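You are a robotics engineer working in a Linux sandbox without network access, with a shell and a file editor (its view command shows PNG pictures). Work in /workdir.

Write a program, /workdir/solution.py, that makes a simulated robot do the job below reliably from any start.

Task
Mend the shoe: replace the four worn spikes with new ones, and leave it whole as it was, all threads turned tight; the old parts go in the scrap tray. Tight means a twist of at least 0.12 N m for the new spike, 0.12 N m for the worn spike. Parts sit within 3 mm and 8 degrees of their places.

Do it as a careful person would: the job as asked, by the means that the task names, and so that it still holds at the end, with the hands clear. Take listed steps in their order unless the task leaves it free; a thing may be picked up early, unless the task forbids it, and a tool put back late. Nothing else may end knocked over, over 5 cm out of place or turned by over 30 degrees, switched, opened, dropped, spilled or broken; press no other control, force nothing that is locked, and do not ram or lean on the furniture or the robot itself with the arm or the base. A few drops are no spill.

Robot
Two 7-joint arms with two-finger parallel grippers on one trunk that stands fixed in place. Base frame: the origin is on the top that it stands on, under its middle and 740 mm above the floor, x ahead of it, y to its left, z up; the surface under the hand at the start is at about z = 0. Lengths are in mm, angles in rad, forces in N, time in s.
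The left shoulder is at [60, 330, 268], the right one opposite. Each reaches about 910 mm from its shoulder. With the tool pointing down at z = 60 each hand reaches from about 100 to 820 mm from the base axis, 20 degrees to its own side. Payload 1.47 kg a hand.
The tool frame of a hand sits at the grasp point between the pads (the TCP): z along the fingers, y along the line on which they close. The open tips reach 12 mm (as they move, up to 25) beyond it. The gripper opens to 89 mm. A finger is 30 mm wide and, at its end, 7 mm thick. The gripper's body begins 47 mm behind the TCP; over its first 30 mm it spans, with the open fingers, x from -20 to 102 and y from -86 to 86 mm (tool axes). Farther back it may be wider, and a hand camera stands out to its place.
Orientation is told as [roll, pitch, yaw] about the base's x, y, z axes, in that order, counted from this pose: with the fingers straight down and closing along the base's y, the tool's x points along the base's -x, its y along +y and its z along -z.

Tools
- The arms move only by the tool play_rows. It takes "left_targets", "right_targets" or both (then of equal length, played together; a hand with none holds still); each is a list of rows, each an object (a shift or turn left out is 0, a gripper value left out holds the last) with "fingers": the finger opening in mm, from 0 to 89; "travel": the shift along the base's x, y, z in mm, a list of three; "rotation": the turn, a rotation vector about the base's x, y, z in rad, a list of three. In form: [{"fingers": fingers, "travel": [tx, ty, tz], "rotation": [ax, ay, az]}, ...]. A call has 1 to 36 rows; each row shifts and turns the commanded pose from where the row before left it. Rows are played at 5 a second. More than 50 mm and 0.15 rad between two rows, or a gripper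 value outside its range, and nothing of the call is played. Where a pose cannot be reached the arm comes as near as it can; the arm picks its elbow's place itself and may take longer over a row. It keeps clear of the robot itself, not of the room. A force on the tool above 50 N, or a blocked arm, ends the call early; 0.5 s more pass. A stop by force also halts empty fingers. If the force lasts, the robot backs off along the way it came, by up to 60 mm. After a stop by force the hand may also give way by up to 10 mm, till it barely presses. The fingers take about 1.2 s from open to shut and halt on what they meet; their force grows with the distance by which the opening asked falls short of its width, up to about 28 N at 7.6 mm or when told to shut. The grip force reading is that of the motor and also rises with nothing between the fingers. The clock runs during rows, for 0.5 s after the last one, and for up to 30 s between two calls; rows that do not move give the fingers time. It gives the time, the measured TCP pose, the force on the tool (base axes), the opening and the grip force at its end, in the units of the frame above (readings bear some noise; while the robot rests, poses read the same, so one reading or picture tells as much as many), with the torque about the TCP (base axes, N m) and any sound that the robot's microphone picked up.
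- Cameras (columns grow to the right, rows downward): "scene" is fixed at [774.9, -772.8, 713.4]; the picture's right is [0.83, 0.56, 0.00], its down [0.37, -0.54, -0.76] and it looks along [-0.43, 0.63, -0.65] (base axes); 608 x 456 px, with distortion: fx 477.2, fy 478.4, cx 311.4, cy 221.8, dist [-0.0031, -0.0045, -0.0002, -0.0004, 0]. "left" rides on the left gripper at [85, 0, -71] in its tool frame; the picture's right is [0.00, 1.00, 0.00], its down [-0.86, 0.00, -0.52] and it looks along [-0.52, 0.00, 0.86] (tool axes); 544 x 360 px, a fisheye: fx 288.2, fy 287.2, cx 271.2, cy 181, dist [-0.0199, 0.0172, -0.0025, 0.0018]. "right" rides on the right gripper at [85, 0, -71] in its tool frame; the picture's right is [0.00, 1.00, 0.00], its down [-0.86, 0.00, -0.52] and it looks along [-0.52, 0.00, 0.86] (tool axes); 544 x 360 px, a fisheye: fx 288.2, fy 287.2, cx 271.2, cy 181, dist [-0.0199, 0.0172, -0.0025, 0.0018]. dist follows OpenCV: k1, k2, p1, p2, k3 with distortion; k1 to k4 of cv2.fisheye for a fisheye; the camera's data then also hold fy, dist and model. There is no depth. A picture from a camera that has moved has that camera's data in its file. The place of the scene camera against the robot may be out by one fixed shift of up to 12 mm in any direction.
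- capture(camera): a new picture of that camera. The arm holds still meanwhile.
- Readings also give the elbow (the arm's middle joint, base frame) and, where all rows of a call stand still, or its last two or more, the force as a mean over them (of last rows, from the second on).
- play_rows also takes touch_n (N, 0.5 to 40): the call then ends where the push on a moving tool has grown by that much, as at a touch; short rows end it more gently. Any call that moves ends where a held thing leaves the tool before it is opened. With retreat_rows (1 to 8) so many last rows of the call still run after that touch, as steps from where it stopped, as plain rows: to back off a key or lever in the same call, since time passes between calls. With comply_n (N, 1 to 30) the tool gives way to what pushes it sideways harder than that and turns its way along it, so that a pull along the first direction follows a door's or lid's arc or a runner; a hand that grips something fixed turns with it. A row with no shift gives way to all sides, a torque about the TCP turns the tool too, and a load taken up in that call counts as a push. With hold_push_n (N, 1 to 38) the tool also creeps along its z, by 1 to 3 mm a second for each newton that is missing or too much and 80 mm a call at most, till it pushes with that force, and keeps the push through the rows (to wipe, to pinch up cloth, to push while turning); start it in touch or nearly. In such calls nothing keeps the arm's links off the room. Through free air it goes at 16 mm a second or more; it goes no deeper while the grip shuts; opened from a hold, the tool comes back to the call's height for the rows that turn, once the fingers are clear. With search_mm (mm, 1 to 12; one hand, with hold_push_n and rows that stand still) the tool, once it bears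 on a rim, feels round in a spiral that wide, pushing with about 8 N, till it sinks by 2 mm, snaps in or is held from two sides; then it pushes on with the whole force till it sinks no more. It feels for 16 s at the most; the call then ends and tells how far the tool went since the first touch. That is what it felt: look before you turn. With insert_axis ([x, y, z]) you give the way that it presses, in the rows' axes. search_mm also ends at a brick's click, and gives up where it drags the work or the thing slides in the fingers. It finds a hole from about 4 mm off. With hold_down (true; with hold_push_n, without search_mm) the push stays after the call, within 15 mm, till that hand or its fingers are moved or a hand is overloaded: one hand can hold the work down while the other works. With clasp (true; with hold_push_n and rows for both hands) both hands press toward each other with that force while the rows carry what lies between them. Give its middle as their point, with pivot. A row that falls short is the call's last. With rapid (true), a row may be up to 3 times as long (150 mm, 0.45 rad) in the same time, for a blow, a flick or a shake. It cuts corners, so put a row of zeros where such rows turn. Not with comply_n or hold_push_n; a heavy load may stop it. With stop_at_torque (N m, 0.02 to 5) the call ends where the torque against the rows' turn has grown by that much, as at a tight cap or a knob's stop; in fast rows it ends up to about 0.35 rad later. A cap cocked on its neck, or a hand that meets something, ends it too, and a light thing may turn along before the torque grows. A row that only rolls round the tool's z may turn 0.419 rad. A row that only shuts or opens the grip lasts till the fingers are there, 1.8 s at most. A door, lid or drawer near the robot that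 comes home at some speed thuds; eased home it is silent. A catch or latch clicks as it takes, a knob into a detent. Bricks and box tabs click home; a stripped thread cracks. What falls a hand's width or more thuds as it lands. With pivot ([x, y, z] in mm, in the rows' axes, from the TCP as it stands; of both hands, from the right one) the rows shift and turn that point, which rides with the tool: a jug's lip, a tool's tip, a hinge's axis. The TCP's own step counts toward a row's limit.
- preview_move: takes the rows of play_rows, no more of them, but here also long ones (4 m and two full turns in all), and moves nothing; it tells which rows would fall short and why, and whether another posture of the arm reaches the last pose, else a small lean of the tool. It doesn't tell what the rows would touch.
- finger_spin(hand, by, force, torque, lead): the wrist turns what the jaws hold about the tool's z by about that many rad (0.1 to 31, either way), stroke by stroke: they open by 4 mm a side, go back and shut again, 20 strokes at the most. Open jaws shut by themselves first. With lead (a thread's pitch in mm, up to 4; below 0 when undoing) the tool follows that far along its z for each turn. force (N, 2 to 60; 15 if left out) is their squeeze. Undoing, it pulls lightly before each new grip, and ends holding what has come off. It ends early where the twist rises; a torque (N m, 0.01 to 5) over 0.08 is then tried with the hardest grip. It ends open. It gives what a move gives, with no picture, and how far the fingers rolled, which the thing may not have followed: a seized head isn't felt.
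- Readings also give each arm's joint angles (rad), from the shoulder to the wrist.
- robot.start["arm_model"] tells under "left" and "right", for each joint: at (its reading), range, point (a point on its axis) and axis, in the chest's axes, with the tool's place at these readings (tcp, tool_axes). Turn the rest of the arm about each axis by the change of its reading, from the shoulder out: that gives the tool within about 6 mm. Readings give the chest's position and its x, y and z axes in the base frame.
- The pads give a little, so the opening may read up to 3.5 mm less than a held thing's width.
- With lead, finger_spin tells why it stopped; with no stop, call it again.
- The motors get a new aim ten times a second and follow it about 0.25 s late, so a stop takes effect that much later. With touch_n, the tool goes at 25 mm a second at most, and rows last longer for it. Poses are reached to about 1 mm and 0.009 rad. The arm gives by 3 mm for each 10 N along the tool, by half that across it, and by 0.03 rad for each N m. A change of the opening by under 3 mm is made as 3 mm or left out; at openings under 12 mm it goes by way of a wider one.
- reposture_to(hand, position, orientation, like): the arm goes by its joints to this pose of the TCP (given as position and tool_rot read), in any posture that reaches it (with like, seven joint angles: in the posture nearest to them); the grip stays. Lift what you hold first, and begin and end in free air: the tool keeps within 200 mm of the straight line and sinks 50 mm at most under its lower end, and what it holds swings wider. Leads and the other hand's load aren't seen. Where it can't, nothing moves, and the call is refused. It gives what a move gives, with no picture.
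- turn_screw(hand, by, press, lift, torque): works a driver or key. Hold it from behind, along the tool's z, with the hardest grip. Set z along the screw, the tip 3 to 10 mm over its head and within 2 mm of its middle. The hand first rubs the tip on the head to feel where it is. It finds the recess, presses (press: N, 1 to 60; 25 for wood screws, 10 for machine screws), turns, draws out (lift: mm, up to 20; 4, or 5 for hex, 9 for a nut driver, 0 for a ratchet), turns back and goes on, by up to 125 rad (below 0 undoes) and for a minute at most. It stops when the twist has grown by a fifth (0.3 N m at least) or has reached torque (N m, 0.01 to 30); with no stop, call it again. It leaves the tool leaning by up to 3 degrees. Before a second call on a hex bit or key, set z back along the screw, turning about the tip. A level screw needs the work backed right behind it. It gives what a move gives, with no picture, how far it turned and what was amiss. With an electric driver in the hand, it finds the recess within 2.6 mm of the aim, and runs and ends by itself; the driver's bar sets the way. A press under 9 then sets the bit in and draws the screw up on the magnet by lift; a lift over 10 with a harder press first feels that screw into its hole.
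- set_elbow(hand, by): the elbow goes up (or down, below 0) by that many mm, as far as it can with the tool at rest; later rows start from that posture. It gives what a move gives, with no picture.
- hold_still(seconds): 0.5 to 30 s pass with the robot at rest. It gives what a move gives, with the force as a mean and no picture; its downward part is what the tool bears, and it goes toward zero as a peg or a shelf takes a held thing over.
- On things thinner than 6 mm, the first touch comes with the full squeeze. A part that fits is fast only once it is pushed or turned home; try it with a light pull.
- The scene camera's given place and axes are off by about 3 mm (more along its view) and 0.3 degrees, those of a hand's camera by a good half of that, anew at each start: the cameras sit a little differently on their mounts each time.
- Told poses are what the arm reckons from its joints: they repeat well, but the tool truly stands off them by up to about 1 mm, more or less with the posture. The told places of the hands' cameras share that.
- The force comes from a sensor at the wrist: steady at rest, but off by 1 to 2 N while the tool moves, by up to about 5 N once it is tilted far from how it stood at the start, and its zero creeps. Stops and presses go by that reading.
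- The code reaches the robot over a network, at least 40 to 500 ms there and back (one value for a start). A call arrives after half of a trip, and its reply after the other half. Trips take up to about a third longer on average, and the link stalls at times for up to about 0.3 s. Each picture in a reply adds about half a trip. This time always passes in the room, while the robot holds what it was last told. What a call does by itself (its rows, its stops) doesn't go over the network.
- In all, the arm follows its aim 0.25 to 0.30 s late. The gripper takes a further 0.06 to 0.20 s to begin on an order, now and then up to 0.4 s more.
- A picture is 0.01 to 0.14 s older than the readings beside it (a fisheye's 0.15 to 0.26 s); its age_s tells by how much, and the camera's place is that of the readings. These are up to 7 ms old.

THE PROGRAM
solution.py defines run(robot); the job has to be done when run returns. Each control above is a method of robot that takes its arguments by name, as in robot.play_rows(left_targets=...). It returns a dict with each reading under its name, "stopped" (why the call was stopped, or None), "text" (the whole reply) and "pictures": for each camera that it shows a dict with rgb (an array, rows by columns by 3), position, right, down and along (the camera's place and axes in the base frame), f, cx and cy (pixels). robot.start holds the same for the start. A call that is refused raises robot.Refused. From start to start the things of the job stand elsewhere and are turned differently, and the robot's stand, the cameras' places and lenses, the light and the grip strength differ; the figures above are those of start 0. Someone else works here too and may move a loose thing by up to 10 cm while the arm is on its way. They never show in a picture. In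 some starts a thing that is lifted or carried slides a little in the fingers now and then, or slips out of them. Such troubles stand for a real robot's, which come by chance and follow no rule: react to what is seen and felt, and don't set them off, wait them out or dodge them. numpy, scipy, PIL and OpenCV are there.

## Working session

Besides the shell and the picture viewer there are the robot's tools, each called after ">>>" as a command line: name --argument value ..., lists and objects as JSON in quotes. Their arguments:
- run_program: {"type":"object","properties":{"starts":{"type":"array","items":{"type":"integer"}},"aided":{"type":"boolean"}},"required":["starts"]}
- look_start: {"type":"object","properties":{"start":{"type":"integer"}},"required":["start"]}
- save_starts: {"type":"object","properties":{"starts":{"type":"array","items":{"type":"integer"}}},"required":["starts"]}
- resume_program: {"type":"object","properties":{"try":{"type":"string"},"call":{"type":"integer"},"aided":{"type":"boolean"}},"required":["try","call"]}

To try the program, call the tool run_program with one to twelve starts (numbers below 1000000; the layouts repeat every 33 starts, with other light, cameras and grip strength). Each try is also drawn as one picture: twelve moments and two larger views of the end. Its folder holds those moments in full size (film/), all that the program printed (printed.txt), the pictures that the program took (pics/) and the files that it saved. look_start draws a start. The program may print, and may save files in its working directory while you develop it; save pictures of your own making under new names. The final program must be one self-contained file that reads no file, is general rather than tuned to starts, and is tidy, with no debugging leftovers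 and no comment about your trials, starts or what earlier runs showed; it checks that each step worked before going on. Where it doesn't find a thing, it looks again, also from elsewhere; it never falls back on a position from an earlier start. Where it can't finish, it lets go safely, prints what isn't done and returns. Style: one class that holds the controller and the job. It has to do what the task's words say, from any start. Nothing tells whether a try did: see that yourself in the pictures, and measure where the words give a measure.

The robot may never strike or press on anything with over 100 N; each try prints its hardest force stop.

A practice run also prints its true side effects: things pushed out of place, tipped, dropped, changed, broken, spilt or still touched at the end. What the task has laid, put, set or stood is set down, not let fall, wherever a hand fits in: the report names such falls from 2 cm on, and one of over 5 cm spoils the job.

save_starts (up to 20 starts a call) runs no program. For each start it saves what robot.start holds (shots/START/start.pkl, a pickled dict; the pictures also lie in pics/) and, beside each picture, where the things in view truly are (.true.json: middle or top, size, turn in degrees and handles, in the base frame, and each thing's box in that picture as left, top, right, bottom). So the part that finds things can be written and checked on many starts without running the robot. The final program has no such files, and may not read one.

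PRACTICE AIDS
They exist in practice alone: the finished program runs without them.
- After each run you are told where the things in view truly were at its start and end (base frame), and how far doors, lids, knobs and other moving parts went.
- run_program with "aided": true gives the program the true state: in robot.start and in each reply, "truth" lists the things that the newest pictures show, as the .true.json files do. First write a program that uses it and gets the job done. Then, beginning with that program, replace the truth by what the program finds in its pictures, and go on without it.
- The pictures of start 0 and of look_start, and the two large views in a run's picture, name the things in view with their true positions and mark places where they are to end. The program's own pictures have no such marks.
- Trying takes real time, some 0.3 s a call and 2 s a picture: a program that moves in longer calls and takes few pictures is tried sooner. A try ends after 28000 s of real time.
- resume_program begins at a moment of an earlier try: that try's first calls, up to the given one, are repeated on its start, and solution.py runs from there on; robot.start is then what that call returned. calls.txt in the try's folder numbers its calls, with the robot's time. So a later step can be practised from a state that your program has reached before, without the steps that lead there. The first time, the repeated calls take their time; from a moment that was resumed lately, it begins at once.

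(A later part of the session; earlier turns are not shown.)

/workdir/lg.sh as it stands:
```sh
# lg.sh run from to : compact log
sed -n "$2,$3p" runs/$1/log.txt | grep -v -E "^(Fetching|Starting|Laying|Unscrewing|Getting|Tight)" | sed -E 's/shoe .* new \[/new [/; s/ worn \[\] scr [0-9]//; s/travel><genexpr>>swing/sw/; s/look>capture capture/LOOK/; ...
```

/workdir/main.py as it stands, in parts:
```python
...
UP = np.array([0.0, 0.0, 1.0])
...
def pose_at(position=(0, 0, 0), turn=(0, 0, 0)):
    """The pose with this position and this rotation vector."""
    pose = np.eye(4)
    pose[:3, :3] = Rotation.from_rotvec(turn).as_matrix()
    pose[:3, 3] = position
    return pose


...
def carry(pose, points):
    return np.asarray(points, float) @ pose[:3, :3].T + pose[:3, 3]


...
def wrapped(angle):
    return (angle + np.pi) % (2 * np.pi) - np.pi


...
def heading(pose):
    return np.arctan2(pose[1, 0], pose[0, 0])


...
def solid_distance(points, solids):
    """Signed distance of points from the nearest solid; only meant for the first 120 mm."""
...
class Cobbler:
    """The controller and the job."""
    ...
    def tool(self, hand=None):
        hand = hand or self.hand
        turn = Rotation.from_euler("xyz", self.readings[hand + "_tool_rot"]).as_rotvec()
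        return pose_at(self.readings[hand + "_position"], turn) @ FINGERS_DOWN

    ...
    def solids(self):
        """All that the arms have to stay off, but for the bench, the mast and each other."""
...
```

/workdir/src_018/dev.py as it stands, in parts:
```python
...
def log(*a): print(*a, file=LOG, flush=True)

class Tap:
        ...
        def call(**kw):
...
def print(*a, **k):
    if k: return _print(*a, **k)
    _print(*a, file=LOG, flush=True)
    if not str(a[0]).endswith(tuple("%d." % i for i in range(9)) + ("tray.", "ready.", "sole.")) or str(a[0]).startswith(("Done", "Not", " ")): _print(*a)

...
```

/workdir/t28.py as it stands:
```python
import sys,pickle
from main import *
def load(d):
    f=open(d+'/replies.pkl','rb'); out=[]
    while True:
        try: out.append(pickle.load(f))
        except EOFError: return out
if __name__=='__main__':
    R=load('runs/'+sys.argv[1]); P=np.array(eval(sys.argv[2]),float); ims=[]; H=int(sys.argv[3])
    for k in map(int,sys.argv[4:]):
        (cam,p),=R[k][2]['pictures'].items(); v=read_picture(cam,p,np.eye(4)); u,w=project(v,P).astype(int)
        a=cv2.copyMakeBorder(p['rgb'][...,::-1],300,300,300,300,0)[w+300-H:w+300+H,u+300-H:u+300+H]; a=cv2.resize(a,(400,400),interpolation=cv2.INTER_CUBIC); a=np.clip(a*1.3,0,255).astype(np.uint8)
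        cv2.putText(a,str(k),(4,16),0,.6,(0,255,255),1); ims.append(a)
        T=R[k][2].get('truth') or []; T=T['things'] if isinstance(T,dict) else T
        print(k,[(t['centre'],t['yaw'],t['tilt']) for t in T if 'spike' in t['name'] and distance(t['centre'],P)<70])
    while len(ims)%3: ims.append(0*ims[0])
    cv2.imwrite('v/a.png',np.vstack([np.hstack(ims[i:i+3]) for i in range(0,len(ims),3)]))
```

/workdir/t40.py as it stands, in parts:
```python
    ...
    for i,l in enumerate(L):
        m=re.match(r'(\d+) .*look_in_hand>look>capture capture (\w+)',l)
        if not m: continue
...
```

```bash
cd /workdir; cat > /tmp/x.py <<'EOF'
import pickle,numpy as np,sys,types
np.set_printoptions(precision=2,suppress=True,linewidth=220)
rows=pickle.load(open('/workdir/shifts.pkl','rb'))
for j in (1,5):
  print('joint',j+1)
  X=[r for r in rows if (r[4][j]*r[5][j]<0) and r[9]>15]
  print(len(X),np.sort([round(r[3]) for r in X]))
  for r in sorted(X,key=lambda r:-r[3])[:10]: print(r[0],r[1],'dev %.0f'%r[3],r[4],r[5],'s %.0f'%r[9])
print([(r[0],r[1],round(r[3])) for r in rows if 7<r[3]<=12])
print('small q2 with big q3', [(round(r[3]),round(r[5][1],2),round(r[5][2],1)) for r in rows if abs(r[5][1])<.25 and abs(r[5][2])>1.2 and r[9]>15])
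EOF
python /tmp/x.py
```

```text
joint 2
86 [  0   0   0   0   0   0   0   0   0   0   0   0   0   0   0   0   0   0   0   0   0   0   0   0   0   0   0   0   0   0   0   0   0   0   0   0   0   0   0   0   0   0   0   0   0   0   0   0   0   0   0   0   0   0
   0   1   1   1   1   1   1   1   1   1   1   1   1   1   1   1   1   1   1   1   1   2   2   2   2   2   3   3   3   3   7 121]
020_start54 128 dev 121 [-0.75  0.21  1.84  2.43 -0.23  0.96  0.22] [-0.73 -0.23  1.83  2.52  0.33  0.77 -0.23] s 62
020_start57 158 dev 7 [ 0.26 -0.01  0.57  2.43  0.01  0.72 -1.79] [ 0.28  0.17  0.54  2.45 -0.19  0.55 -1.65] s 60
020_start63 152 dev 3 [-0.08 -0.16  1.07  2.58  0.23  0.66 -0.51] [-0.17  0.08  1.12  2.6  -0.14  0.51 -0.24] s 40
017_start13 231 dev 3 [ 2.03  0.01 -0.64  2.73  0.    0.4   0.6 ] [ 1.96 -0.3  -0.59  2.68 -0.26  0.73  0.8 ] s 81
020_start63 155 dev 3 [-0.04  0.18  0.96  2.59 -0.35  0.47 -0.07] [-0.11 -0.17  1.1   2.57  0.24  0.66 -0.51] s 60
015_start13 152 dev 3 [ 2.17  0.13 -0.81  2.58  0.31  0.63  0.3 ] [ 2.17 -0.09 -0.87  2.53  0.02  0.81  0.52] s 60
017_start22 235 dev 2 [ 1.78  0.23 -0.29  2.44  0.14  0.49  0.86] [ 1.8  -0.03 -0.33  2.38 -0.01  0.79  0.96] s 100
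020_start57 57 dev 2 [-0.38  0.23  0.99  2.53 -0.22  0.67  0.54] [-0.5  -0.02  1.13  2.47  0.1   0.85  0.29] s 59
015_start26 305 dev 2 [ 2.68 -0.01 -0.38  2.8  -0.48  1.35  2.67] [ 2.61  0.02 -0.45  2.92 -0.62  1.2   2.7 ] s 54
020_start52 93 dev 2 [-1.26 -0.07  0.82  2.55  0.09  0.64 -0.78] [-1.27  0.1   0.8   2.56 -0.14  0.52 -0.61] s 41
joint 6
2 [0 0]
018_start43 305 dev 0 [ 0.69  0.14  0.68  2.7   0.91 -0.02  2.01] [0.73 0.02 0.63 2.73 0.82 0.08 2.13] s 23
018_start43 303 dev 0 [0.72 0.03 0.64 2.73 0.81 0.08 2.13] [ 0.7   0.14  0.67  2.7   0.9  -0.02  2.02] s 21
[('015_start25', 143, 8), ('015_start26', 88, 9), ('015_start26', 171, 8), ('015_start26', 172, 9), ('015_start26', 174, 12), ('015_start26', 370, 8), ('015_start26', 373, 8), ('015_start26', 375, 8), ('015_start26', 380, 8), ('015_start26', 502, 11), ('015_start26', 571, 11), ('015_start7', 227, 7), ('017_start26', 34, 10), ('017_start26', 150, 9), ('017_start26', 155, 9), ('017_start26', 280, 9), ('018_start35', 196, 7), ('018_start37', 325, 8), ('018_start38', 123, 7), ('018_start38', 222, 8), ('018_start38', 227, 9), ('018_start39', 82, 8), ('018_start39', 306, 8), ('018_start43', 68, 9), ('018_start44', 89, 9), ('020_start51', 310, 8), ('020_start63', 163, 7), ('020_start63', 231, 11)]
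small q2 with big q3 [(1, np.float64(-0.22), np.float64(1.5)), (1, np.float64(-0.13), np.float64(1.3)), (3, np.float64(0.09), np.float64(1.4)), (130, np.float64(0.14), np.float64(2.2)), (12, np.float64(0.2), np.float64(2.9)), (1, np.float64(0.19), np.float64(2.1)), (0, np.float64(0.08), np.float64(2.0)), (1, np.float64(0.21), np.float64(2.1)), (1, np.float64(0.23), np.float64(1.5)), (121, np.float64(-0.23), np.float64(1.8)), (1, np.float64(0.18), np.float64(1.2)), (1, np.float64(0.07), np.float64(1.4)), (0, np.float64(0.14), np.float64(1.8)), (3, np.float64(0.21), np.float64(2.0))]
```

```bash
cd /workdir; cat > /tmp/x.py <<'EOF'
import pickle,numpy as np,sys,types
np.set_printoptions(precision=2,suppress=True,linewidth=220)
rows=pickle.load(open('/workdir/shifts.pkl','rb'))
X=[(np.abs(r[5]-r[4])[:6].max()*20/r[9],r) for r in rows if r[9]>15 and r[10]<.1]
v=np.array([x[0] for x in X]); print(len(v),np.percentile(v,[50,75,90,95,98,99]))
for a,r in sorted(X,key=lambda x:-x[0])[:30]: print('%.2f'%a,r[0],r[1],'dev %.0f'%r[3],r[4],'self %.0f'%r[7][0],'s %.0f'%r[9])
EOF
python /tmp/x.py; n=$(grep -n "passed its limit" runs/020_start51/log.txt | head -1 | cut -d: -f1); sh lg.sh 020_start51 $((n-6)) $((n+6)) 330
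```

```text
2065 [0.06 0.08 0.1  0.12 0.15 0.17]
0.82 018_start41 314 dev 12 [-0.6   0.12  2.13  2.86  1.58 -0.09 -1.65] self 22 s 20
0.29 018_start39 319 dev 0 [ 0.2  -0.13  1.27  2.53  0.2   0.66  1.31] self 95 s 39
0.26 018_start41 312 dev 130 [-1.41  0.27  2.46  3.05 -0.45 -0.   -0.07] self 8 s 21
0.24 020_start63 153 dev 2 [-0.14  0.08  1.09  2.6  -0.13  0.51 -0.25] self 96 s 20
0.23 015_start7 48 dev 1 [ 0.76 -0.01 -1.05  2.72 -0.02  0.42  0.26] self 127 s 20
0.22 020_start49 202 dev 1 [-0.86  0.08  2.02  2.76 -0.17  0.43  1.32] self 56 s 19
0.22 020_start54 64 dev 2 [-2.08  0.29  1.7   2.52 -0.47  0.71  2.09] self 96 s 41
0.21 020_start52 405 dev 0 [ 1.31  1.14  0.    0.77 -0.09  1.57 -0.24] self 176 s 36
0.21 020_start52 403 dev 0 [ 1.3   0.95 -0.01  1.15 -0.09  1.38 -0.24] self 169 s 35
0.20 020_start63 155 dev 3 [-0.04  0.18  0.96  2.59 -0.35  0.47 -0.07] self 84 s 60
0.19 015_start7 150 dev 1 [-0.83 -0.27  1.54  2.49  0.42  0.71 -1.71] self 80 s 39
0.19 018_start42 187 dev 3 [-0.71  0.36  1.61  2.6  -0.89  0.95 -0.49] self 83 s 19
0.19 020_start63 152 dev 3 [-0.08 -0.16  1.07  2.58  0.23  0.66 -0.51] self 84 s 40
0.18 018_start42 189 dev 3 [-0.55  0.36  1.43  2.6  -0.94  0.9  -0.45] self 81 s 19
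0.18 020_start54 128 dev 121 [-0.75  0.21  1.84  2.43 -0.23  0.96  0.22] self 80 s 62
0.18 015_start7 153 dev 1 [-1.28 -0.36  2.05  2.5   0.62  0.56 -1.85] self 83 s 61
0.18 020_start54 67 dev 1 [-1.54  0.34  1.11  2.52 -0.61  0.55  2.19] self 89 s 40
0.18 020_start49 200 dev 0 [-0.97  0.2   2.11  2.75 -0.34  0.53  1.45] self 49 s 19
0.17 018_start39 323 dev 3 [ 0.38  0.28  1.03  2.54 -0.52  0.51  1.84] self 85 s 40
0.17 018_start47 53 dev 1 [-1.06  0.42  1.5   2.6  -0.74  0.66  1.05] self 84 s 20
0.17 018_start35 149 dev 0 [-2.06  0.5   1.58  2.73 -0.33  0.52  1.66] self 53 s 19
0.17 018_start45 130 dev 1 [-0.75  0.41  1.55  2.57 -0.61  0.86  0.26] self 87 s 19
0.16 018_start45 132 dev 1 [-0.61  0.41  1.39  2.57 -0.65  0.8   0.28] self 84 s 19
0.16 020_start54 132 dev 1 [-0.19  0.18  1.24  2.52 -0.25  0.76  0.22] self 91 s 20
0.16 020_start56 198 dev 0 [ 0.78  0.    0.44  2.67 -0.34  0.35 -2.13] self 124 s 19
0.16 020_start61 319 dev 0 [ 1.06  1.05  0.03  0.44 -0.03  1.65  0.28] self 170 s 41
0.16 020_start56 218 dev 0 [-2.22  0.27  1.97  2.77 -0.49  0.54  2.54] self 41 s 21
0.16 020_start56 200 dev 0 [ 0.78  0.08  0.41  2.67 -0.49  0.3  -2.01] self 118 s 19
0.16 020_start54 65 dev 1 [-1.67  0.29  1.26  2.53 -0.52  0.58  2.13] self 105 s 19
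0.16 014_start20 9 dev 1 [ 0.5  -0.02 -0.07  1.37  0.01  1.8  -2.35] self 110 s 80
305 <genexpr>>swing>reposture r   t 563.6 p [236.3, -174.3, 225.1] F [-0.3, 0.4, -0.1] w 24.4 q [0.363, -0.913, 0.29, 2.73, 0.234, 1.311, -2.133] 
306 insert>move r 5x{'travel': [0.01, 0.1, -8.7]} {'touch_n': 10.0} t 566.0 p [236, -173.7, 181.2] F [-0.4, 0.6, 0.2] w 24.4  
307 look_in_hand>LOOK right
   new []
   inside [ 0.07  0.   21.6 ] axis [-0. -0. -1.] truth [237, -174, 160] tilt 0 err [-1.04  0.27 -0.4 ]
308 insert>start_thread>move r 1x{'travel': [0.49, -0.05, -5.6]} {'touch_n': 10.0} t 567.5 p [236.5, -173.3, 176] F [-0.5, 0.5, 0.2] w 24.4  
309 insert>start_thread>feel_toward r 11x{'travel': [-0, -0.04, -1.49]} {'touch_n': 3.0} t 569.7 p [235.7, -174.3, 166.7] F [2, 1.5, 0.2] w 24.8  ['stops so far: 1, the hardest at 50 N', 'stopped in row 8 (right hand): the force on the tool passed its limit at 50 N (the readings are from after the stop)
310 insert>start_thread r 2x{} {'hold_push_n': 8, 'search_mm': 5} t 586.9 p [236, -173.8, 164.8] F [3.4, -1.8, 4.6] w 24.8  ['the right tool went since the first touch: [-0.2, 0.3, -0.5]', 'stops so far: 1, the hardest at 50 N']
311 insert>start_thread r 1x{'travel': [0, 0, -1.5]}  t 587.7 p [236.1, -173.7, 164.8] F [-0.8, -5.2, 10.3] w 24.8  ['stops so far: 1, the hardest at 50 N']
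312 insert>start_thread>twist r 15x{'rotation': [0, 0, -0.14], 'travel': [0, 0, -0.07]} {'pivot': [0, 0, -0]} t 591.4 p [236.4, -174.2, 163.8] F [-0.7, -3.9, 10.9] w 24.8  ['stops so far: 1, the hardest at 50 N']
313 insert>start_thread r 1x{'travel': [0, 0, 1]}  t 592.2 p [236.4, -174.2, 163.8] F [-0.7, -3.9, 10.8] w 24.8  ['stops so far: 1, the hardest at 50 N']
314 insert>start_thread>lifts_off r 3x{'travel': [0, 0, 1.3]}  t 593.4 p [236.4, -174.2, 163.8] F [2.9, -0.4, 1.1] w 24.8  ['stops so far: 1, the hardest at 50 N']
315 insert>start_thread>lifts_off r 2x{'travel': [0, 0, -3.9]}  t 594.9 p [235.7, -173.5, 162.3] F [-0.1, 0.2, 5.1] w 36.3  ['stops so far: 1, the hardest at 50 N']
```

```bash
cd /workdir; cat mock_a.txt | tail -n +36 | cut -c1-150; grep -n -E "failed|^==" runs/020_start52/log.txt | cut -c1-120
```

```text
22 OK  sim 779s calls 394 pics 44 minclear 7.5 falls [] cpu 64s
1:== getting ready
25:== unscrewing the worn spike in socket 1
54:== laying worn spike 1 in the tray
67:== fetching a new spike for socket 1
82:  That failed: a finger met something beside the spike.
90:== FAILED
91:== fetching a new spike for socket 1
115:== starting a new spike in socket 1
123:== fetching a new spike for socket 1
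141:== starting a new spike in socket 1
177:== unscrewing the worn spike in socket 5
200:  That failed: the spike has slipped out of the fingers.
207:== FAILED
208:== finding worn spike 2
225:== laying worn spike 2 in the tray
239:== fetching a new spike for socket 5
260:== starting a new spike in socket 5
299:== unscrewing the worn spike in socket 6
325:== laying worn spike 3 in the tray
339:== fetching a new spike for socket 6
360:== starting a new spike in socket 6
395:== unscrewing the worn spike in socket 8
420:== laying worn spike 4 in the tray
435:== fetching a new spike for socket 8
459:  That failed: a finger met something beside the spike.
466:== FAILED
467:== finding worn spike 4
519:  That failed: a worn spike is nowhere to be seen.
525:== FAILED
526:== finding worn spike 4
536:== fetching a new spike for socket 8
553:== fetching a new spike for socket 8
574:== starting a new spike in socket 8
610:== checking the work
622:== finding worn spike 4
636:== checking the work
```

View /workdir/runs/020_start52/film.png

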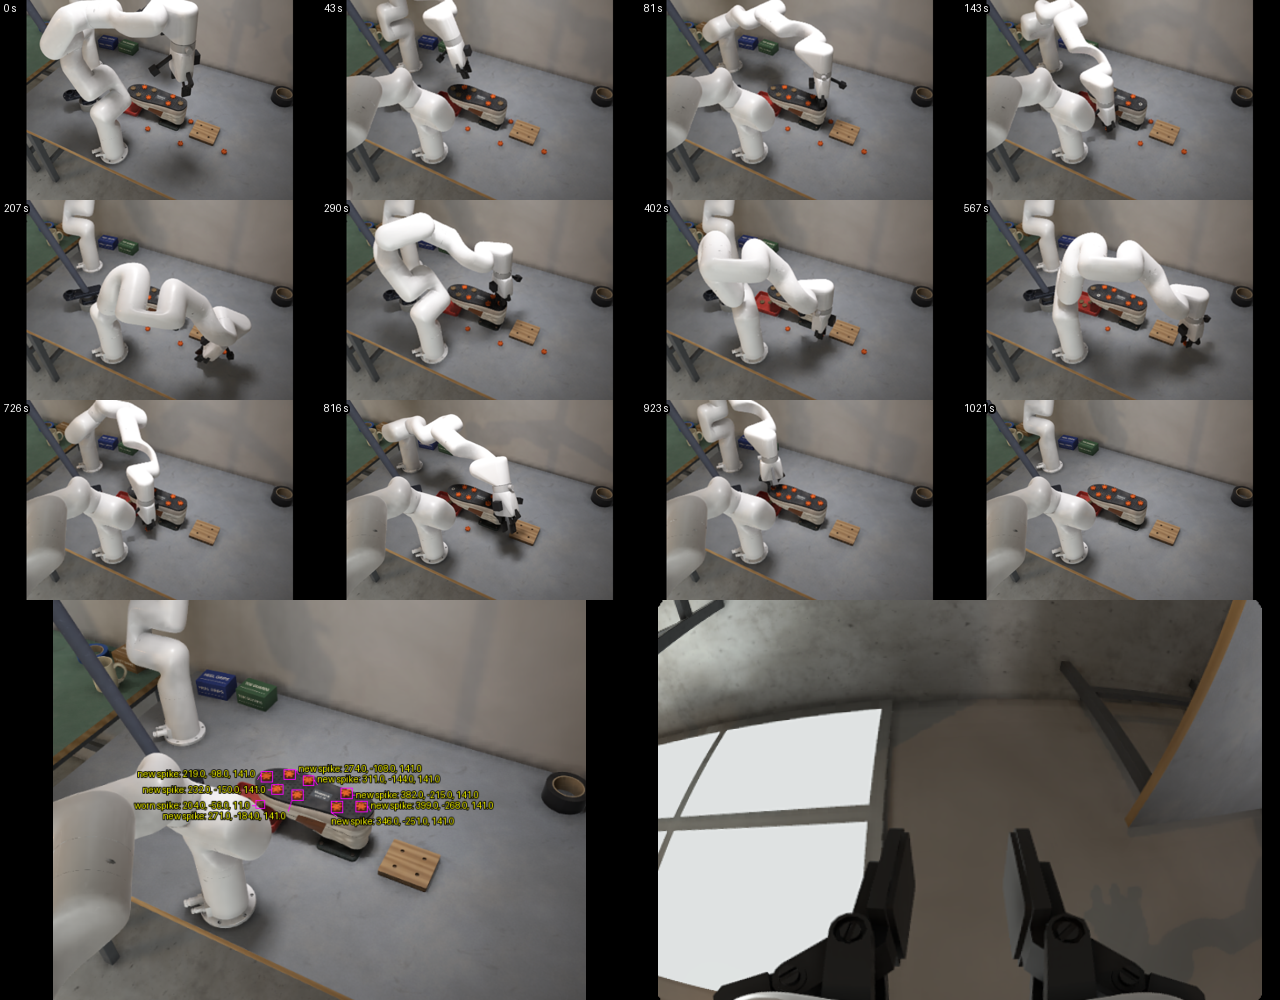

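```bash
cd /workdir; sh lg.sh 020_start52 68 90 200;  sh lg.sh 020_start52 192 238 200
```

```text
52 <genexpr>>swing>reposture l   t 124.1 p [109.8, -89.9, 248] F [0.3, -0.1, 0] w 36.5 q [1.672, -0.456, -0.307, 2.564, 0.272, 0.621, -2.644] 
53 <genexpr>>swing>reposture l   t 126.7 p [234.2, -253.2, 189.3] F [0.2, 0.3, -0.3] w 36.5 q [1.339, 0.504, -0.075, 1.471, 0.038, 1.168, -2.409] 
54 look_at>LOOK left
   new [[240, -256, 7], [454, -281, 7], [357, -388, 7], [525, -492, 7]]
   locate 1 [ 239.52 -255.66    7.  ] tilt 0 misfit 0.056 floor 0.0 truth [240, -256, 7] tilt 0 err [-0.48  0.34  0.  ]
55 <genexpr>>swing>reposture l   t 129.7 p [239.5, -256.2, 229.6] F [-0.1, 0.3, 0] w 36.5 q [1.398, 0.503, -0.169, 1.363, 0.086, 1.279, -1.651] 
56 fetch>move l 15x{'travel': [0, 0.04, -9.34]} {'touch_n': 10.0} t 136.1 p [239.5, -255.3, 90] F [0.4, 0.1, 0.1] w 36.5  
57 fetch>LOOK left
   new [[240, -256, 7], [358, -388, 7], [454, -281, 7]]
   locate 2 [ 239.59 -255.79    7.  ] tilt 0 misfit 0.059 floor 0.0 truth [240, -256, 7] tilt 0 err [-0.41  0.21  0.  ]
58 fetch>pick_up>move l 5x{'travel': [0.02, -0.1, -8.1]} {'touch_n': 10.0} t 139.3 p [239.5, -256.2, 49.3] F [0.2, 0.2, 0.2] w 36.5  
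59 fetch>pick_up>feel_toward l 14x{'travel': [0.01, 0.03, -1.41]} {'touch_n': 5} t 142.0 p [238.6, -256.7, 41.4] F [-0.6, -0.5, -1.1] w 36.5  ["STOP 8 touch
60 fetch>pick_up>feel_toward l 8x{'travel': [0.12, 0.11, -1.49]} {'touch_n': 5} t 143.4 p [238.6, -256.9, 41.1] F [-1.6, -1.2, -0.8] w 36.5  ["STOP 4 touch
  That failed: a finger met something beside the spike.
61 back_off>release l 1x{'fingers': 36.0}  t 144.5 p [237.8, -257.1, 41.8] F [-1.8, -4.4, -1.7] w 36.5  
62 back_off>withdraw l 22x{'travel': [0.04, -0.04, 10]} {'touch_n': 10.0} t 145.9 p [239.2, -256.8, 45.9] F [0.1, -1, 2.2] w 36.5  ["STOP 2 touch
63 back_off>withdraw l 22x{'travel': [-0.02, -0.05, 9.81]} {'touch_n': 10.0} t 155.2 p [239.6, -258.4, 260] F [-0.2, 0.3, 0.3] w 36.5  
64 back_off>LOOK scene
   new [[455, -280, 7], [241, -255, 7], [358, -386, 7], [527, -491, 7]]
65 back_off>LOOK left
   new [[241, -256, 7], [358, -388, 7], [527, -494, 7], [455, -280, 7]]
== FAILED
142 unscrew>lifts_off r 3x{'travel': [0, 0, 1.3]}  t 324.5 p [310.8, -144.3, 167.3] F [4.4, 2.8, -9.7] w 24.0  
143 unscrew>lifts_off r 2x{'travel': [0, 0, -3.9]}  t 326.1 p [310.9, -144.2, 167.5] F [-0.2, 0, 0] w 36.0  
144 grip_at>roll_back>twist r 7x{'rotation': [0, 0, -0.3], 'travel': [0, 0, -0.14]}  t 328.3 p [310.7, -144.1, 166.7] F [-0.1, -0.2, -0.1] w 36.0  
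145 unscrew>grip_at>shut r 1x{'fingers': 0}  t 330.3 p [311, -144, 167.1] F [-0.7, 0.5, 0.3] w 24.0  
146 unscrew>twist r 11x{'rotation': [0, 0, 0.19], 'travel': [0, 0, 0.09]}  t 333.3 p [310.8, -144.4, 168] F [0.2, 0.2, 0.3] w 24.0  
147 unscrew>lifts_off r 3x{'travel': [0, 0, 1.3]}  t 334.7 p [310.6, -144.5, 172.5] F [0, 0, 0.1] w 24.0  
148 unscrew>leave_socket>move r 2x{'travel': [0, 0, 6]} {'touch_n': 10.0} t 336.0 p [311, -144.5, 184] F [-0.1, -0.1, 0] w 24.0  
149 leave_socket>roll_back>twist r 7x{'rotation': [0, 0, -0.3], 'travel': [0, 0, -0.14]}  t 337.3 p [311.2, -144.4, 183.7] F [-0.1, -0.3, 0.1] w 0.0  ['stopped in row 3 (right hand): the held thing le
  That failed: the spike has slipped out of the fingers.
150 back_off>release r 1x{'fingers': 36.0}  t 338.8 p [311.2, -144.4, 183.8] F [0, 0, 0.1] w 36.0  
151 back_off>withdraw r 3x{'travel': [-0.02, 0, 6.67]} {'touch_n': 10.0} t 340.5 p [311.1, -144.3, 204.1] F [-0.1, 0, -0.2] w 36.0  
152 back_off>LOOK scene
   new [[241, -254, 7], [358, -386, 7], [527, -491, 7]] worn [[309, -147, 146]] scr 1
153 back_off>LOOK right
   new [[241, -254, 7], [358, -386, 7], [527, -491, 7]] worn [[310, -143, 146]] scr 1
== FAILED
== finding worn spike 2
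Finding worn spike 2.
154 <genexpr>>swing>reposture r   t 344.0 p [322.2, -150.4, 272.2] F [0.2, 0, 0.1] w 36.0 q [-0.01, -0.632, 0.483, 2.407, 0.288, 1.323, -2.3] 
155 look_at>LOOK right
   new [[239, -257, 7], [358, -388, 7], [527, -491, 7]] worn [[310, -144, 146]] scr 1
   locate 1 [ 309.87 -143.48  146.  ] tilt 0 misfit 0.053 floor 139.0 truth [311, -144, 143] tilt 0 err [-1.13  0.52  3.  ]
156 <genexpr>>swing>reposture r   t 346.5 p [310, -143.6, 228.9] F [0, 0.3, 0.3] w 36.0 q [0.087, -0.618, 0.476, 2.529, 0.288, 1.197, -2.505] 
157 recover_stray>fetch>move r 1x{'travel': [-0.13, 0.12, -0.4], 'rotation': [0, -0.01, 0]} {'touch_n': 10.0} t 347.4 p [309.9, -143.7, 228.6] F [-0.1, 0.2, 0.1] w 36.0  
158 fetch>LOOK right
   new [[240, -256, 7], [358, -388, 7], [528, -494, 7]] worn [[310, -144, 146]] scr 1
   locate 2 [ 309.83 -143.5   146.  ] tilt 0 misfit 0.049 floor 139.0 truth [311, -144, 143] tilt 0 err [-1.17  0.5   3.  ]
159 fetch>pick_up>move r 5x{'travel': [-0.01, 0.04, -8.02]} {'touch_n': 10.0} t 350.7 p [309.7, -143.7, 187.4] F [0.1, 0.1, 0] w 36.0  
160 fetch>pick_up>move r 1x{'travel': [0.13, 0.2, 1.1], 'rotation': [-0, -0, 0]}  t 351.7 p [309.5, -143.4, 189.4] F [0.1, 0, -0.3] w 36.0  
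161 fetch>pick_up>feel_toward r 14x{'travel': [0.02, -0.01, -1.49]} {'touch_n': 5} t 355.3 p [310.2, -143.6, 167.8] F [0.1, 0.1, 0] w 36.0  
162 fetch>pick_up>shut r 1x{'fingers': 0}  t 356.9 p [309.9, -143.9, 167.9] F [-0.1, -1.4, -0.1] w 24.5  
163 fetch>pick_up>withdraw r 5x{'travel': [0, 0.02, 8]} {'touch_n': 10.0} t 358.1 p [309.9, -143.9, 167.9] F [0, -0.6, -0.2] w 24.5  ["stopped in row 2 (right hand): touch
164 fetch>pick_up>withdraw r 5x{'travel': [0, 0.02, 8]} {'touch_n': 10.0} t 359.4 p [309.9, -143.9, 167.9] F [-0.1, 0.1, 0.1] w 24.5  ["stopped in row 2 (right hand): touch
== laying worn spike 2 in the tray
165 <genexpr>>swing>reposture r   t 361.3 p [322, -150.7, 271.7] F [-0.2, 0.5, -0.4] w 24.5 q [0.033, -0.62, 0.452, 2.409, 0.265, 1.314, -2.283] 
166 <genexpr>>swing>reposture r   t 362.9 p [157.1, 10.6, 263.7] F [0.2, 0.1, -0.4] w 24.5 q [0.401, -0.614, 0.653, 2.377, 0.534, 1.286, -1.747] 
167 <genexpr>>swing>reposture r   t 365.0 p [189, -30.9, 110.4] F [-0.6, 0.3, 0.4] w 24.5 q [0.546, -0.143, 0.761, 2.51, -0.18, 0.991, -0.682] 
168 scrap>LOOK right
   new [[240, -256, 7], [358, -388, 7], [528, -494, 7]]
169 scrap>put_down>move r 6x{'travel': [1.72, -2.97, -9.38]} {'touch_n': 10.0} t 369.0 p [199.1, -49.3, 53.9] F [-0.3, 0.1, 0.5] w 24.5  
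170 scrap>put_down>feel_toward r 26x{'travel': [0.01, 0.02, -1.45]} {'touch_n': 3.0} t 372.9 p [199.3, -49, 33.7] F [-0.3, 0.6, 0.7] w 24.5  ["stopped in row 16 (right hand): touch
171 scrap>put_down>release r 1x{'fingers': 36.0}  t 374.1 p [199.4, -49.2, 33.7] F [-0.3, 0.1, 0.4] w 36.0  
172 scrap>put_down>move r 3x{'travel': [-0.02, 0.15, 6.81]} {'touch_n': 10.0} t 375.8 p [199.2, -48.6, 54.5] F [-0.3, 0.4, 0.2] w 36.0  
173 scrap>put_down>withdraw r 3x{'travel': [-1.17, 1.96, 6.26]} {'touch_n': 10.0} t 377.3 p [195.6, -42.7, 72.9] F [-0.5, 0.5, 0.4] w 36.0  
174 scrap>LOOK right
   new [[240, -256, 7], [358, -388, 7], [528, -494, 7]]
```

```bash
cd /workdir; sed -n '420,535p;610,650p' runs/020_start52/log.txt | grep -E "shoe|capture|==|failed|put_down>rel" | sed -E 's/shoe .* tray/tray/; s/block.*worn/worn/; s/look>capture capture//' | paste -sd' ' | sed -E 's/ +/ /g; s/(scr [0-9])/\1\n/g' | cut -c1-230
```

```text
== laying worn spike 4 in the tray 324 scrap> right tray (array([191.16, -65.53]), 139) worn [] scr 3
 329 scrap>put_down>release r 1x{'fingers': 36.0} t 683.9 p [172.7, -24.9, 39.2] r [-0.002, -0.173, -1.571] F [-0.6, 0.2, -0.2] Tz 0.03 w 36.0 332 scrap> right tray (array([191.27, -65.94]), 139) worn [] scr 4
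 == fetching a new spike for socket 8 333 search> scene tray (array([191.09, -65.44]), 139) worn [] scr 4
 338 look_at> right tray (array([191.05, -65.57]), -41) worn [] scr 4
 346 fetch> left tray (array([191.19, -65.68]), -41) worn [] scr 3
 That failed: a finger met something beside the spike. 352 back_off> scene tray (array([191.19, -65.68]), -41) worn [] scr 3
 353 back_off> left tray (array([191.15, -65.57]), -41) worn [] scr 3
 == FAILED == finding worn spike 4 354 search> scene tray (array([191.15, -65.57]), -41) worn [] scr 3
 356 look_at> left tray (array([191.31, -65.86]), -41) worn [] scr 3
 358 look_at> left tray (array([191.23, -65.61]), -41) worn [] scr 3
 360 look_at> left tray (array([191.21, -65.7 ]), -41) worn [] scr 3
 362 look_at> left tray (array([191.21, -65.7 ]), -41) worn [] scr 3
 364 look_at> left tray (array([189.67, -63.96]), -41) worn [] scr 3
 366 look_at> left tray (array([189.67, -63.96]), -41) worn [] scr 3
 370 look_at> left tray (array([189.67, -63.96]), -41) worn [] scr 3
 372 look_at> left tray (array([190.02, -64.07]), -41) worn [] scr 3
 374 look_at> left tray (array([190.02, -64.07]), -41) worn [] scr 3
 376 look_at> left tray (array([190.02, -64.07]), -41) worn [] scr 3
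 378 look_at> left tray (array([190.02, -64.07]), -41) worn [] scr 3
 380 look_at> left tray (array([190.02, -64.07]), -41) worn [] scr 3
 382 look_at> left tray (array([190.02, -64.07]), -41) worn [] scr 3
 384 look_at> left tray (array([190.02, -64.07]), -41) worn [] scr 3
 386 look_at> left tray (array([190.02, -64.07]), -41) worn [] scr 3
 That failed: a worn spike is nowhere to be seen. 388 back_off> scene tray (array([190.02, -64.07]), -41) worn [] scr 3
 389 back_off> left tray (array([190.02, -64.07]), -41) worn [] scr 3
 == FAILED == finding worn spike 4 390 search> scene tray (array([190.02, -64.07]), -41) worn [] scr 3
 392 look_at> left tray (array([189.43, -63.84]), -41) worn [] scr 3
 394 look_at> left tray (array([189.92, -64.27]), 139) worn [] scr 4
 == checking the work 455 look_at> left tray (array([190.39, -63.63]), 139) worn [] scr 3
 457 look_at> left tray (array([190.01, -63.73]), 139) worn [] scr 3
 == finding worn spike 4 461 search> scene tray (array([190.01, -63.73]), 139) worn [] scr 3
 467 look_at> left tray (array([190.47, -63.72]), 139) worn [] scr 3
 469 look_at> left tray (array([190.41, -63.66]), -41) worn [] scr 4
 == checking the work 471 look_at> left tray (array([190.57, -63.66]), 139) worn [] scr 4
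 473 look_at> left tray (array([190.38, -63.69]), -41) worn [] scr 4
```

```bash
cd /workdir; sh lg.sh 020_start52 446 466 200; cat > t49.py <<'EOF'
# nearest hand/arm balls to the solids: t49.py run call...
import sys,re,types
from t28 import *
np.set_printoptions(precision=1,suppress=True,linewidth=200)
d='runs/'+sys.argv[1]; R=load(d); L=open(d+'/log.txt').read()
m=re.findall(r'shoe \[\s*([-\d.]+)\s+([-\d.]+)\s*\] ([-\d.]+)',L)[-1]
c=Cobbler(types.SimpleNamespace(start=R[0])); c.shoe=pose_at((float(m[0]),float(m[1]),0),np.radians(float(m[2]))*UP)
for k in map(int,sys.argv[2:]):
    r=R[k]; c.readings=r[2]; h=c.hand=r[1].get('hand') or ('left' if 'left_targets' in r[1] else 'right'); T=c.tool(); B=c.hand_balls
    C=carry(T,B[:,:3]); D=solid_distance(C,c.solids())-B[:,3]
    print(k,'tool in shoe',carry(np.linalg.inv(c.shoe),T[:3,3]),'yaw',np.degrees(wrapped(heading(T)-heading(c.shoe))).round(),'F',np.array(r[2][h+'_force']),'Tq',np.array(r[2][h+'_torque'])*1000,'F tool',np.array(r[2][h+'_force'])@T[:3,:3],'Tq tool',np.array(r[2][h+'_torque'])@T[:3,:3]*1000)
    for i in np.argsort(D)[:4]: print('   %.1f'%D[i],B[i],'at',carry(np.linalg.inv(c.shoe),C[i]))
EOF
python t49.py 020_start52 59 60 61 62 348 349 350
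```

```text
339 <genexpr>>swing>reposture r   t 703.1 p [354.9, -657.3, 205.6] F [-0.1, -0.5, -0.2] w 36.0 q [-1.089, 0.063, 0.147, 2.019, 0.218, 1.248, 2.152] 
340 <genexpr>>swing>reposture r   t 705.4 p [-61.5, -944.4, 302.8] F [-0.6, -0.1, 0.6] w 36.0 q [-2.286, 0.538, 0.585, 1.241, 0.054, 1.344, 2.131] 
341 <genexpr>>swing>reposture l   t 709.3 p [70.4, 176.2, 431.2] F [0.1, 1.1, 0] w 36.5 q [1.539, -0.796, 0.239, 2.094, -0.236, 2.086, -2.473] 
342 <genexpr>>swing>reposture l   t 711.2 p [182.1, 432.1, 380] F [0.4, 0.7, -0.3] w 36.5 q [0.89, -0.974, -0.471, 2.204, -0.463, 2.381, -2.45] 
343 <genexpr>>swing>reposture l   t 713.9 p [342.3, 112.9, 403.5] F [0.3, 0.8, -0.4] w 36.5 q [0.82, -0.183, 0.138, 1.775, -0.433, 1.859, -1.915] 
344 <genexpr>>swing>reposture l   t 716.0 p [239.5, -254.8, 229.7] F [0.1, 0.4, -0.4] w 36.5 q [0.77, 0.6, 0.723, 1.353, -0.394, 1.335, -1.382] 
345 fetch>move l 15x{'travel': [0.04, -0.05, -9.35]} {'touch_n': 10.0} t 723.1 p [240.6, -257.2, 89.8] F [0.1, 0.7, 0.1] w 36.5  
346 fetch>LOOK left
   new [[241, -256, 7]]
   locate 2 [ 240.03 -255.66    7.  ] tilt 0 misfit 0.057 floor 0.0 truth [240, -256, 7] tilt 0 err [0.03 0.34 0.  ]
347 fetch>pick_up>move l 5x{'travel': [-0.11, 0.31, -8.06]} {'touch_n': 10.0} t 726.4 p [240, -256, 50] F [0.1, 0.8, 0.2] w 36.5  
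348 fetch>pick_up>feel_toward l 14x{'travel': [0, 0.02, -1.46]} {'touch_n': 5} t 728.4 p [239, -256, 45.7] F [-1, -0.8, -0.5] w 36.5  ["STOP 6 touch
349 fetch>pick_up>feel_toward l 11x{'travel': [0.09, 0.03, -1.47]} {'touch_n': 5} t 730.1 p [238.7, -256.8, 45.5] F [-1.9, -1.9, -0.7] w 36.5  ["STOP 5 touch
  That failed: a finger met something beside the spike.
350 back_off>release l 1x{'fingers': 36.0}  t 731.1 p [238.2, -256.7, 45.8] F [-2.2, -1.4, -0.1] w 36.5  
351 back_off>withdraw l 23x{'travel': [0, 0, 9.57]} {'touch_n': 10.0} t 740.7 p [239.3, -255.9, 265.7] F [0.4, 0.7, -0.2] w 36.5  
352 back_off>LOOK scene
   new [[241, -254, 7]]
353 back_off>LOOK left
   new [[241, -256, 7]]
== FAILED
59 tool in shoe [-121.4 -105.5   41.4] yaw -120.0 F [-0.6 -0.5 -1.1] Tq [  0.  30. -10.] F tool [ 0.7 -0.3  1.1] Tq tool [-7.5 29.  10.2]
   9.6 [-38.   0. -92.  19.   6.] at [-102.3  -73.6  133.7]
   11.2 [  0.  59. -44.  11.   6.] at [-172.4  -76.2   85.7]
   11.7 [ -38.    0. -108.   19.    6.] at [-102.3  -73.8  149.7]
   15.6 [  3.  25. -82.  27.   6.] at [-144.5  -96.3  123.5]
60 tool in shoe [-121.3 -105.6   41.1] yaw -120.0 F [-1.6 -1.2 -0.8] Tq [  60. -100.  -20.] F tool [ 1.9 -0.8  0.8] Tq tool [ -32.7 -112.    19.8]
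   9.6 [-38.   0. -92.  19.   6.] at [-102.   -73.6  133.4]
   11.1 [  0.  59. -44.  11.   6.] at [-172.1  -76.1   85.3]
   11.5 [ -38.    0. -108.   19.    6.] at [-102.   -73.7  149.4]
   15.5 [  3.  25. -82.  27.   6.] at [-144.3  -96.2  123.2]
61 tool in shoe [-121.7 -106.3   41.8] yaw -120.0 F [-1.8 -4.4 -1.7] Tq [ 300.  -50. -150.] F tool [ 2.9 -3.8  1.7] Tq tool [-277.8 -125.6  148.5]
   9.5 [-38.   0. -92.  19.   6.] at [-102.   -73.5  133.7]
   11.4 [ -38.    0. -108.   19.    6.] at [-101.9  -73.5  149.7]
   11.7 [  0.  59. -44.  11.   6.] at [-172.4  -76.6   86.1]
   15.6 [  3.  25. -82.  27.   6.] at [-144.3  -96.3  123.9]
62 tool in shoe [-120.9 -105.1   45.9] yaw -120.0 F [ 0.1 -1.   2.2] Tq [150. -80. -30.] F tool [ 0.2 -1.  -2.2] Tq tool [-124.6 -115.9   29. ]
   8.7 [-38.   0. -92.  19.   6.] at [-101.1  -72.7  137.9]
   10.5 [  0.  59. -44.  11.   6.] at [-171.5  -75.6   90.4]
   12.5 [ -38.    0. -108.   19.    6.] at [-100.9  -72.8  153.9]
   15.0 [  3.  25. -82.  27.   6.] at [-143.4  -95.5  128.1]
348 tool in shoe [-121.6 -104.7   45.7] yaw -120.0 F [-1.  -0.8 -0.5] Tq [ 20. -90. -10.] F tool [ 1.2 -0.5  0.5] Tq tool [  4.1 -92.1   9.8]
   8.7 [-38.   0. -92.  19.   6.] at [-103.   -72.8  138.1]
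   10.7 [  0.  59. -44.  11.   6.] at [-172.9  -75.7   89.8]
   12.7 [ -38.    0. -108.   19.    6.] at [-103.   -72.9  154.1]
   14.9 [  3.  25. -82.  27.   6.] at [-145.1  -95.7  127.7]
349 tool in shoe [-121.3 -105.5   45.5] yaw -120.0 F [-1.9 -1.9 -0.7] Tq [  70. -120.  -60.] F tool [ 2.3 -1.3  0.7] Tq tool [ -36.4 -134.    60.3]
   9.2 [-38.   0. -92.  19.   6.] at [-102.5  -73.2  137.8]
   11.2 [  0.  59. -44.  11.   6.] at [-172.4  -76.1   89.5]
   12.9 [ -38.    0. -108.   19.    6.] at [-102.6  -73.3  153.8]
   15.3 [  3.  25. -82.  27.   6.] at [-144.7  -96.   127.5]
350 tool in shoe [-121.7 -105.8   45.8] yaw -120.0 F [-2.2 -1.4 -0.1] Tq [  60. -170.  -30.] F tool [ 2.5 -0.8  0.1] Tq tool [ -15.  -179.7   30. ]
   9.0 [-38.   0. -92.  19.   6.] at [-102.5  -73.   137.8]
   11.0 [  0.  59. -44.  11.   6.] at [-172.6  -76.    89.8]
   12.7 [ -38.    0. -108.   19.    6.] at [-102.5  -73.   153.8]
   15.0 [  3.  25. -82.  27.   6.] at [-144.8  -95.7  127.8]
```

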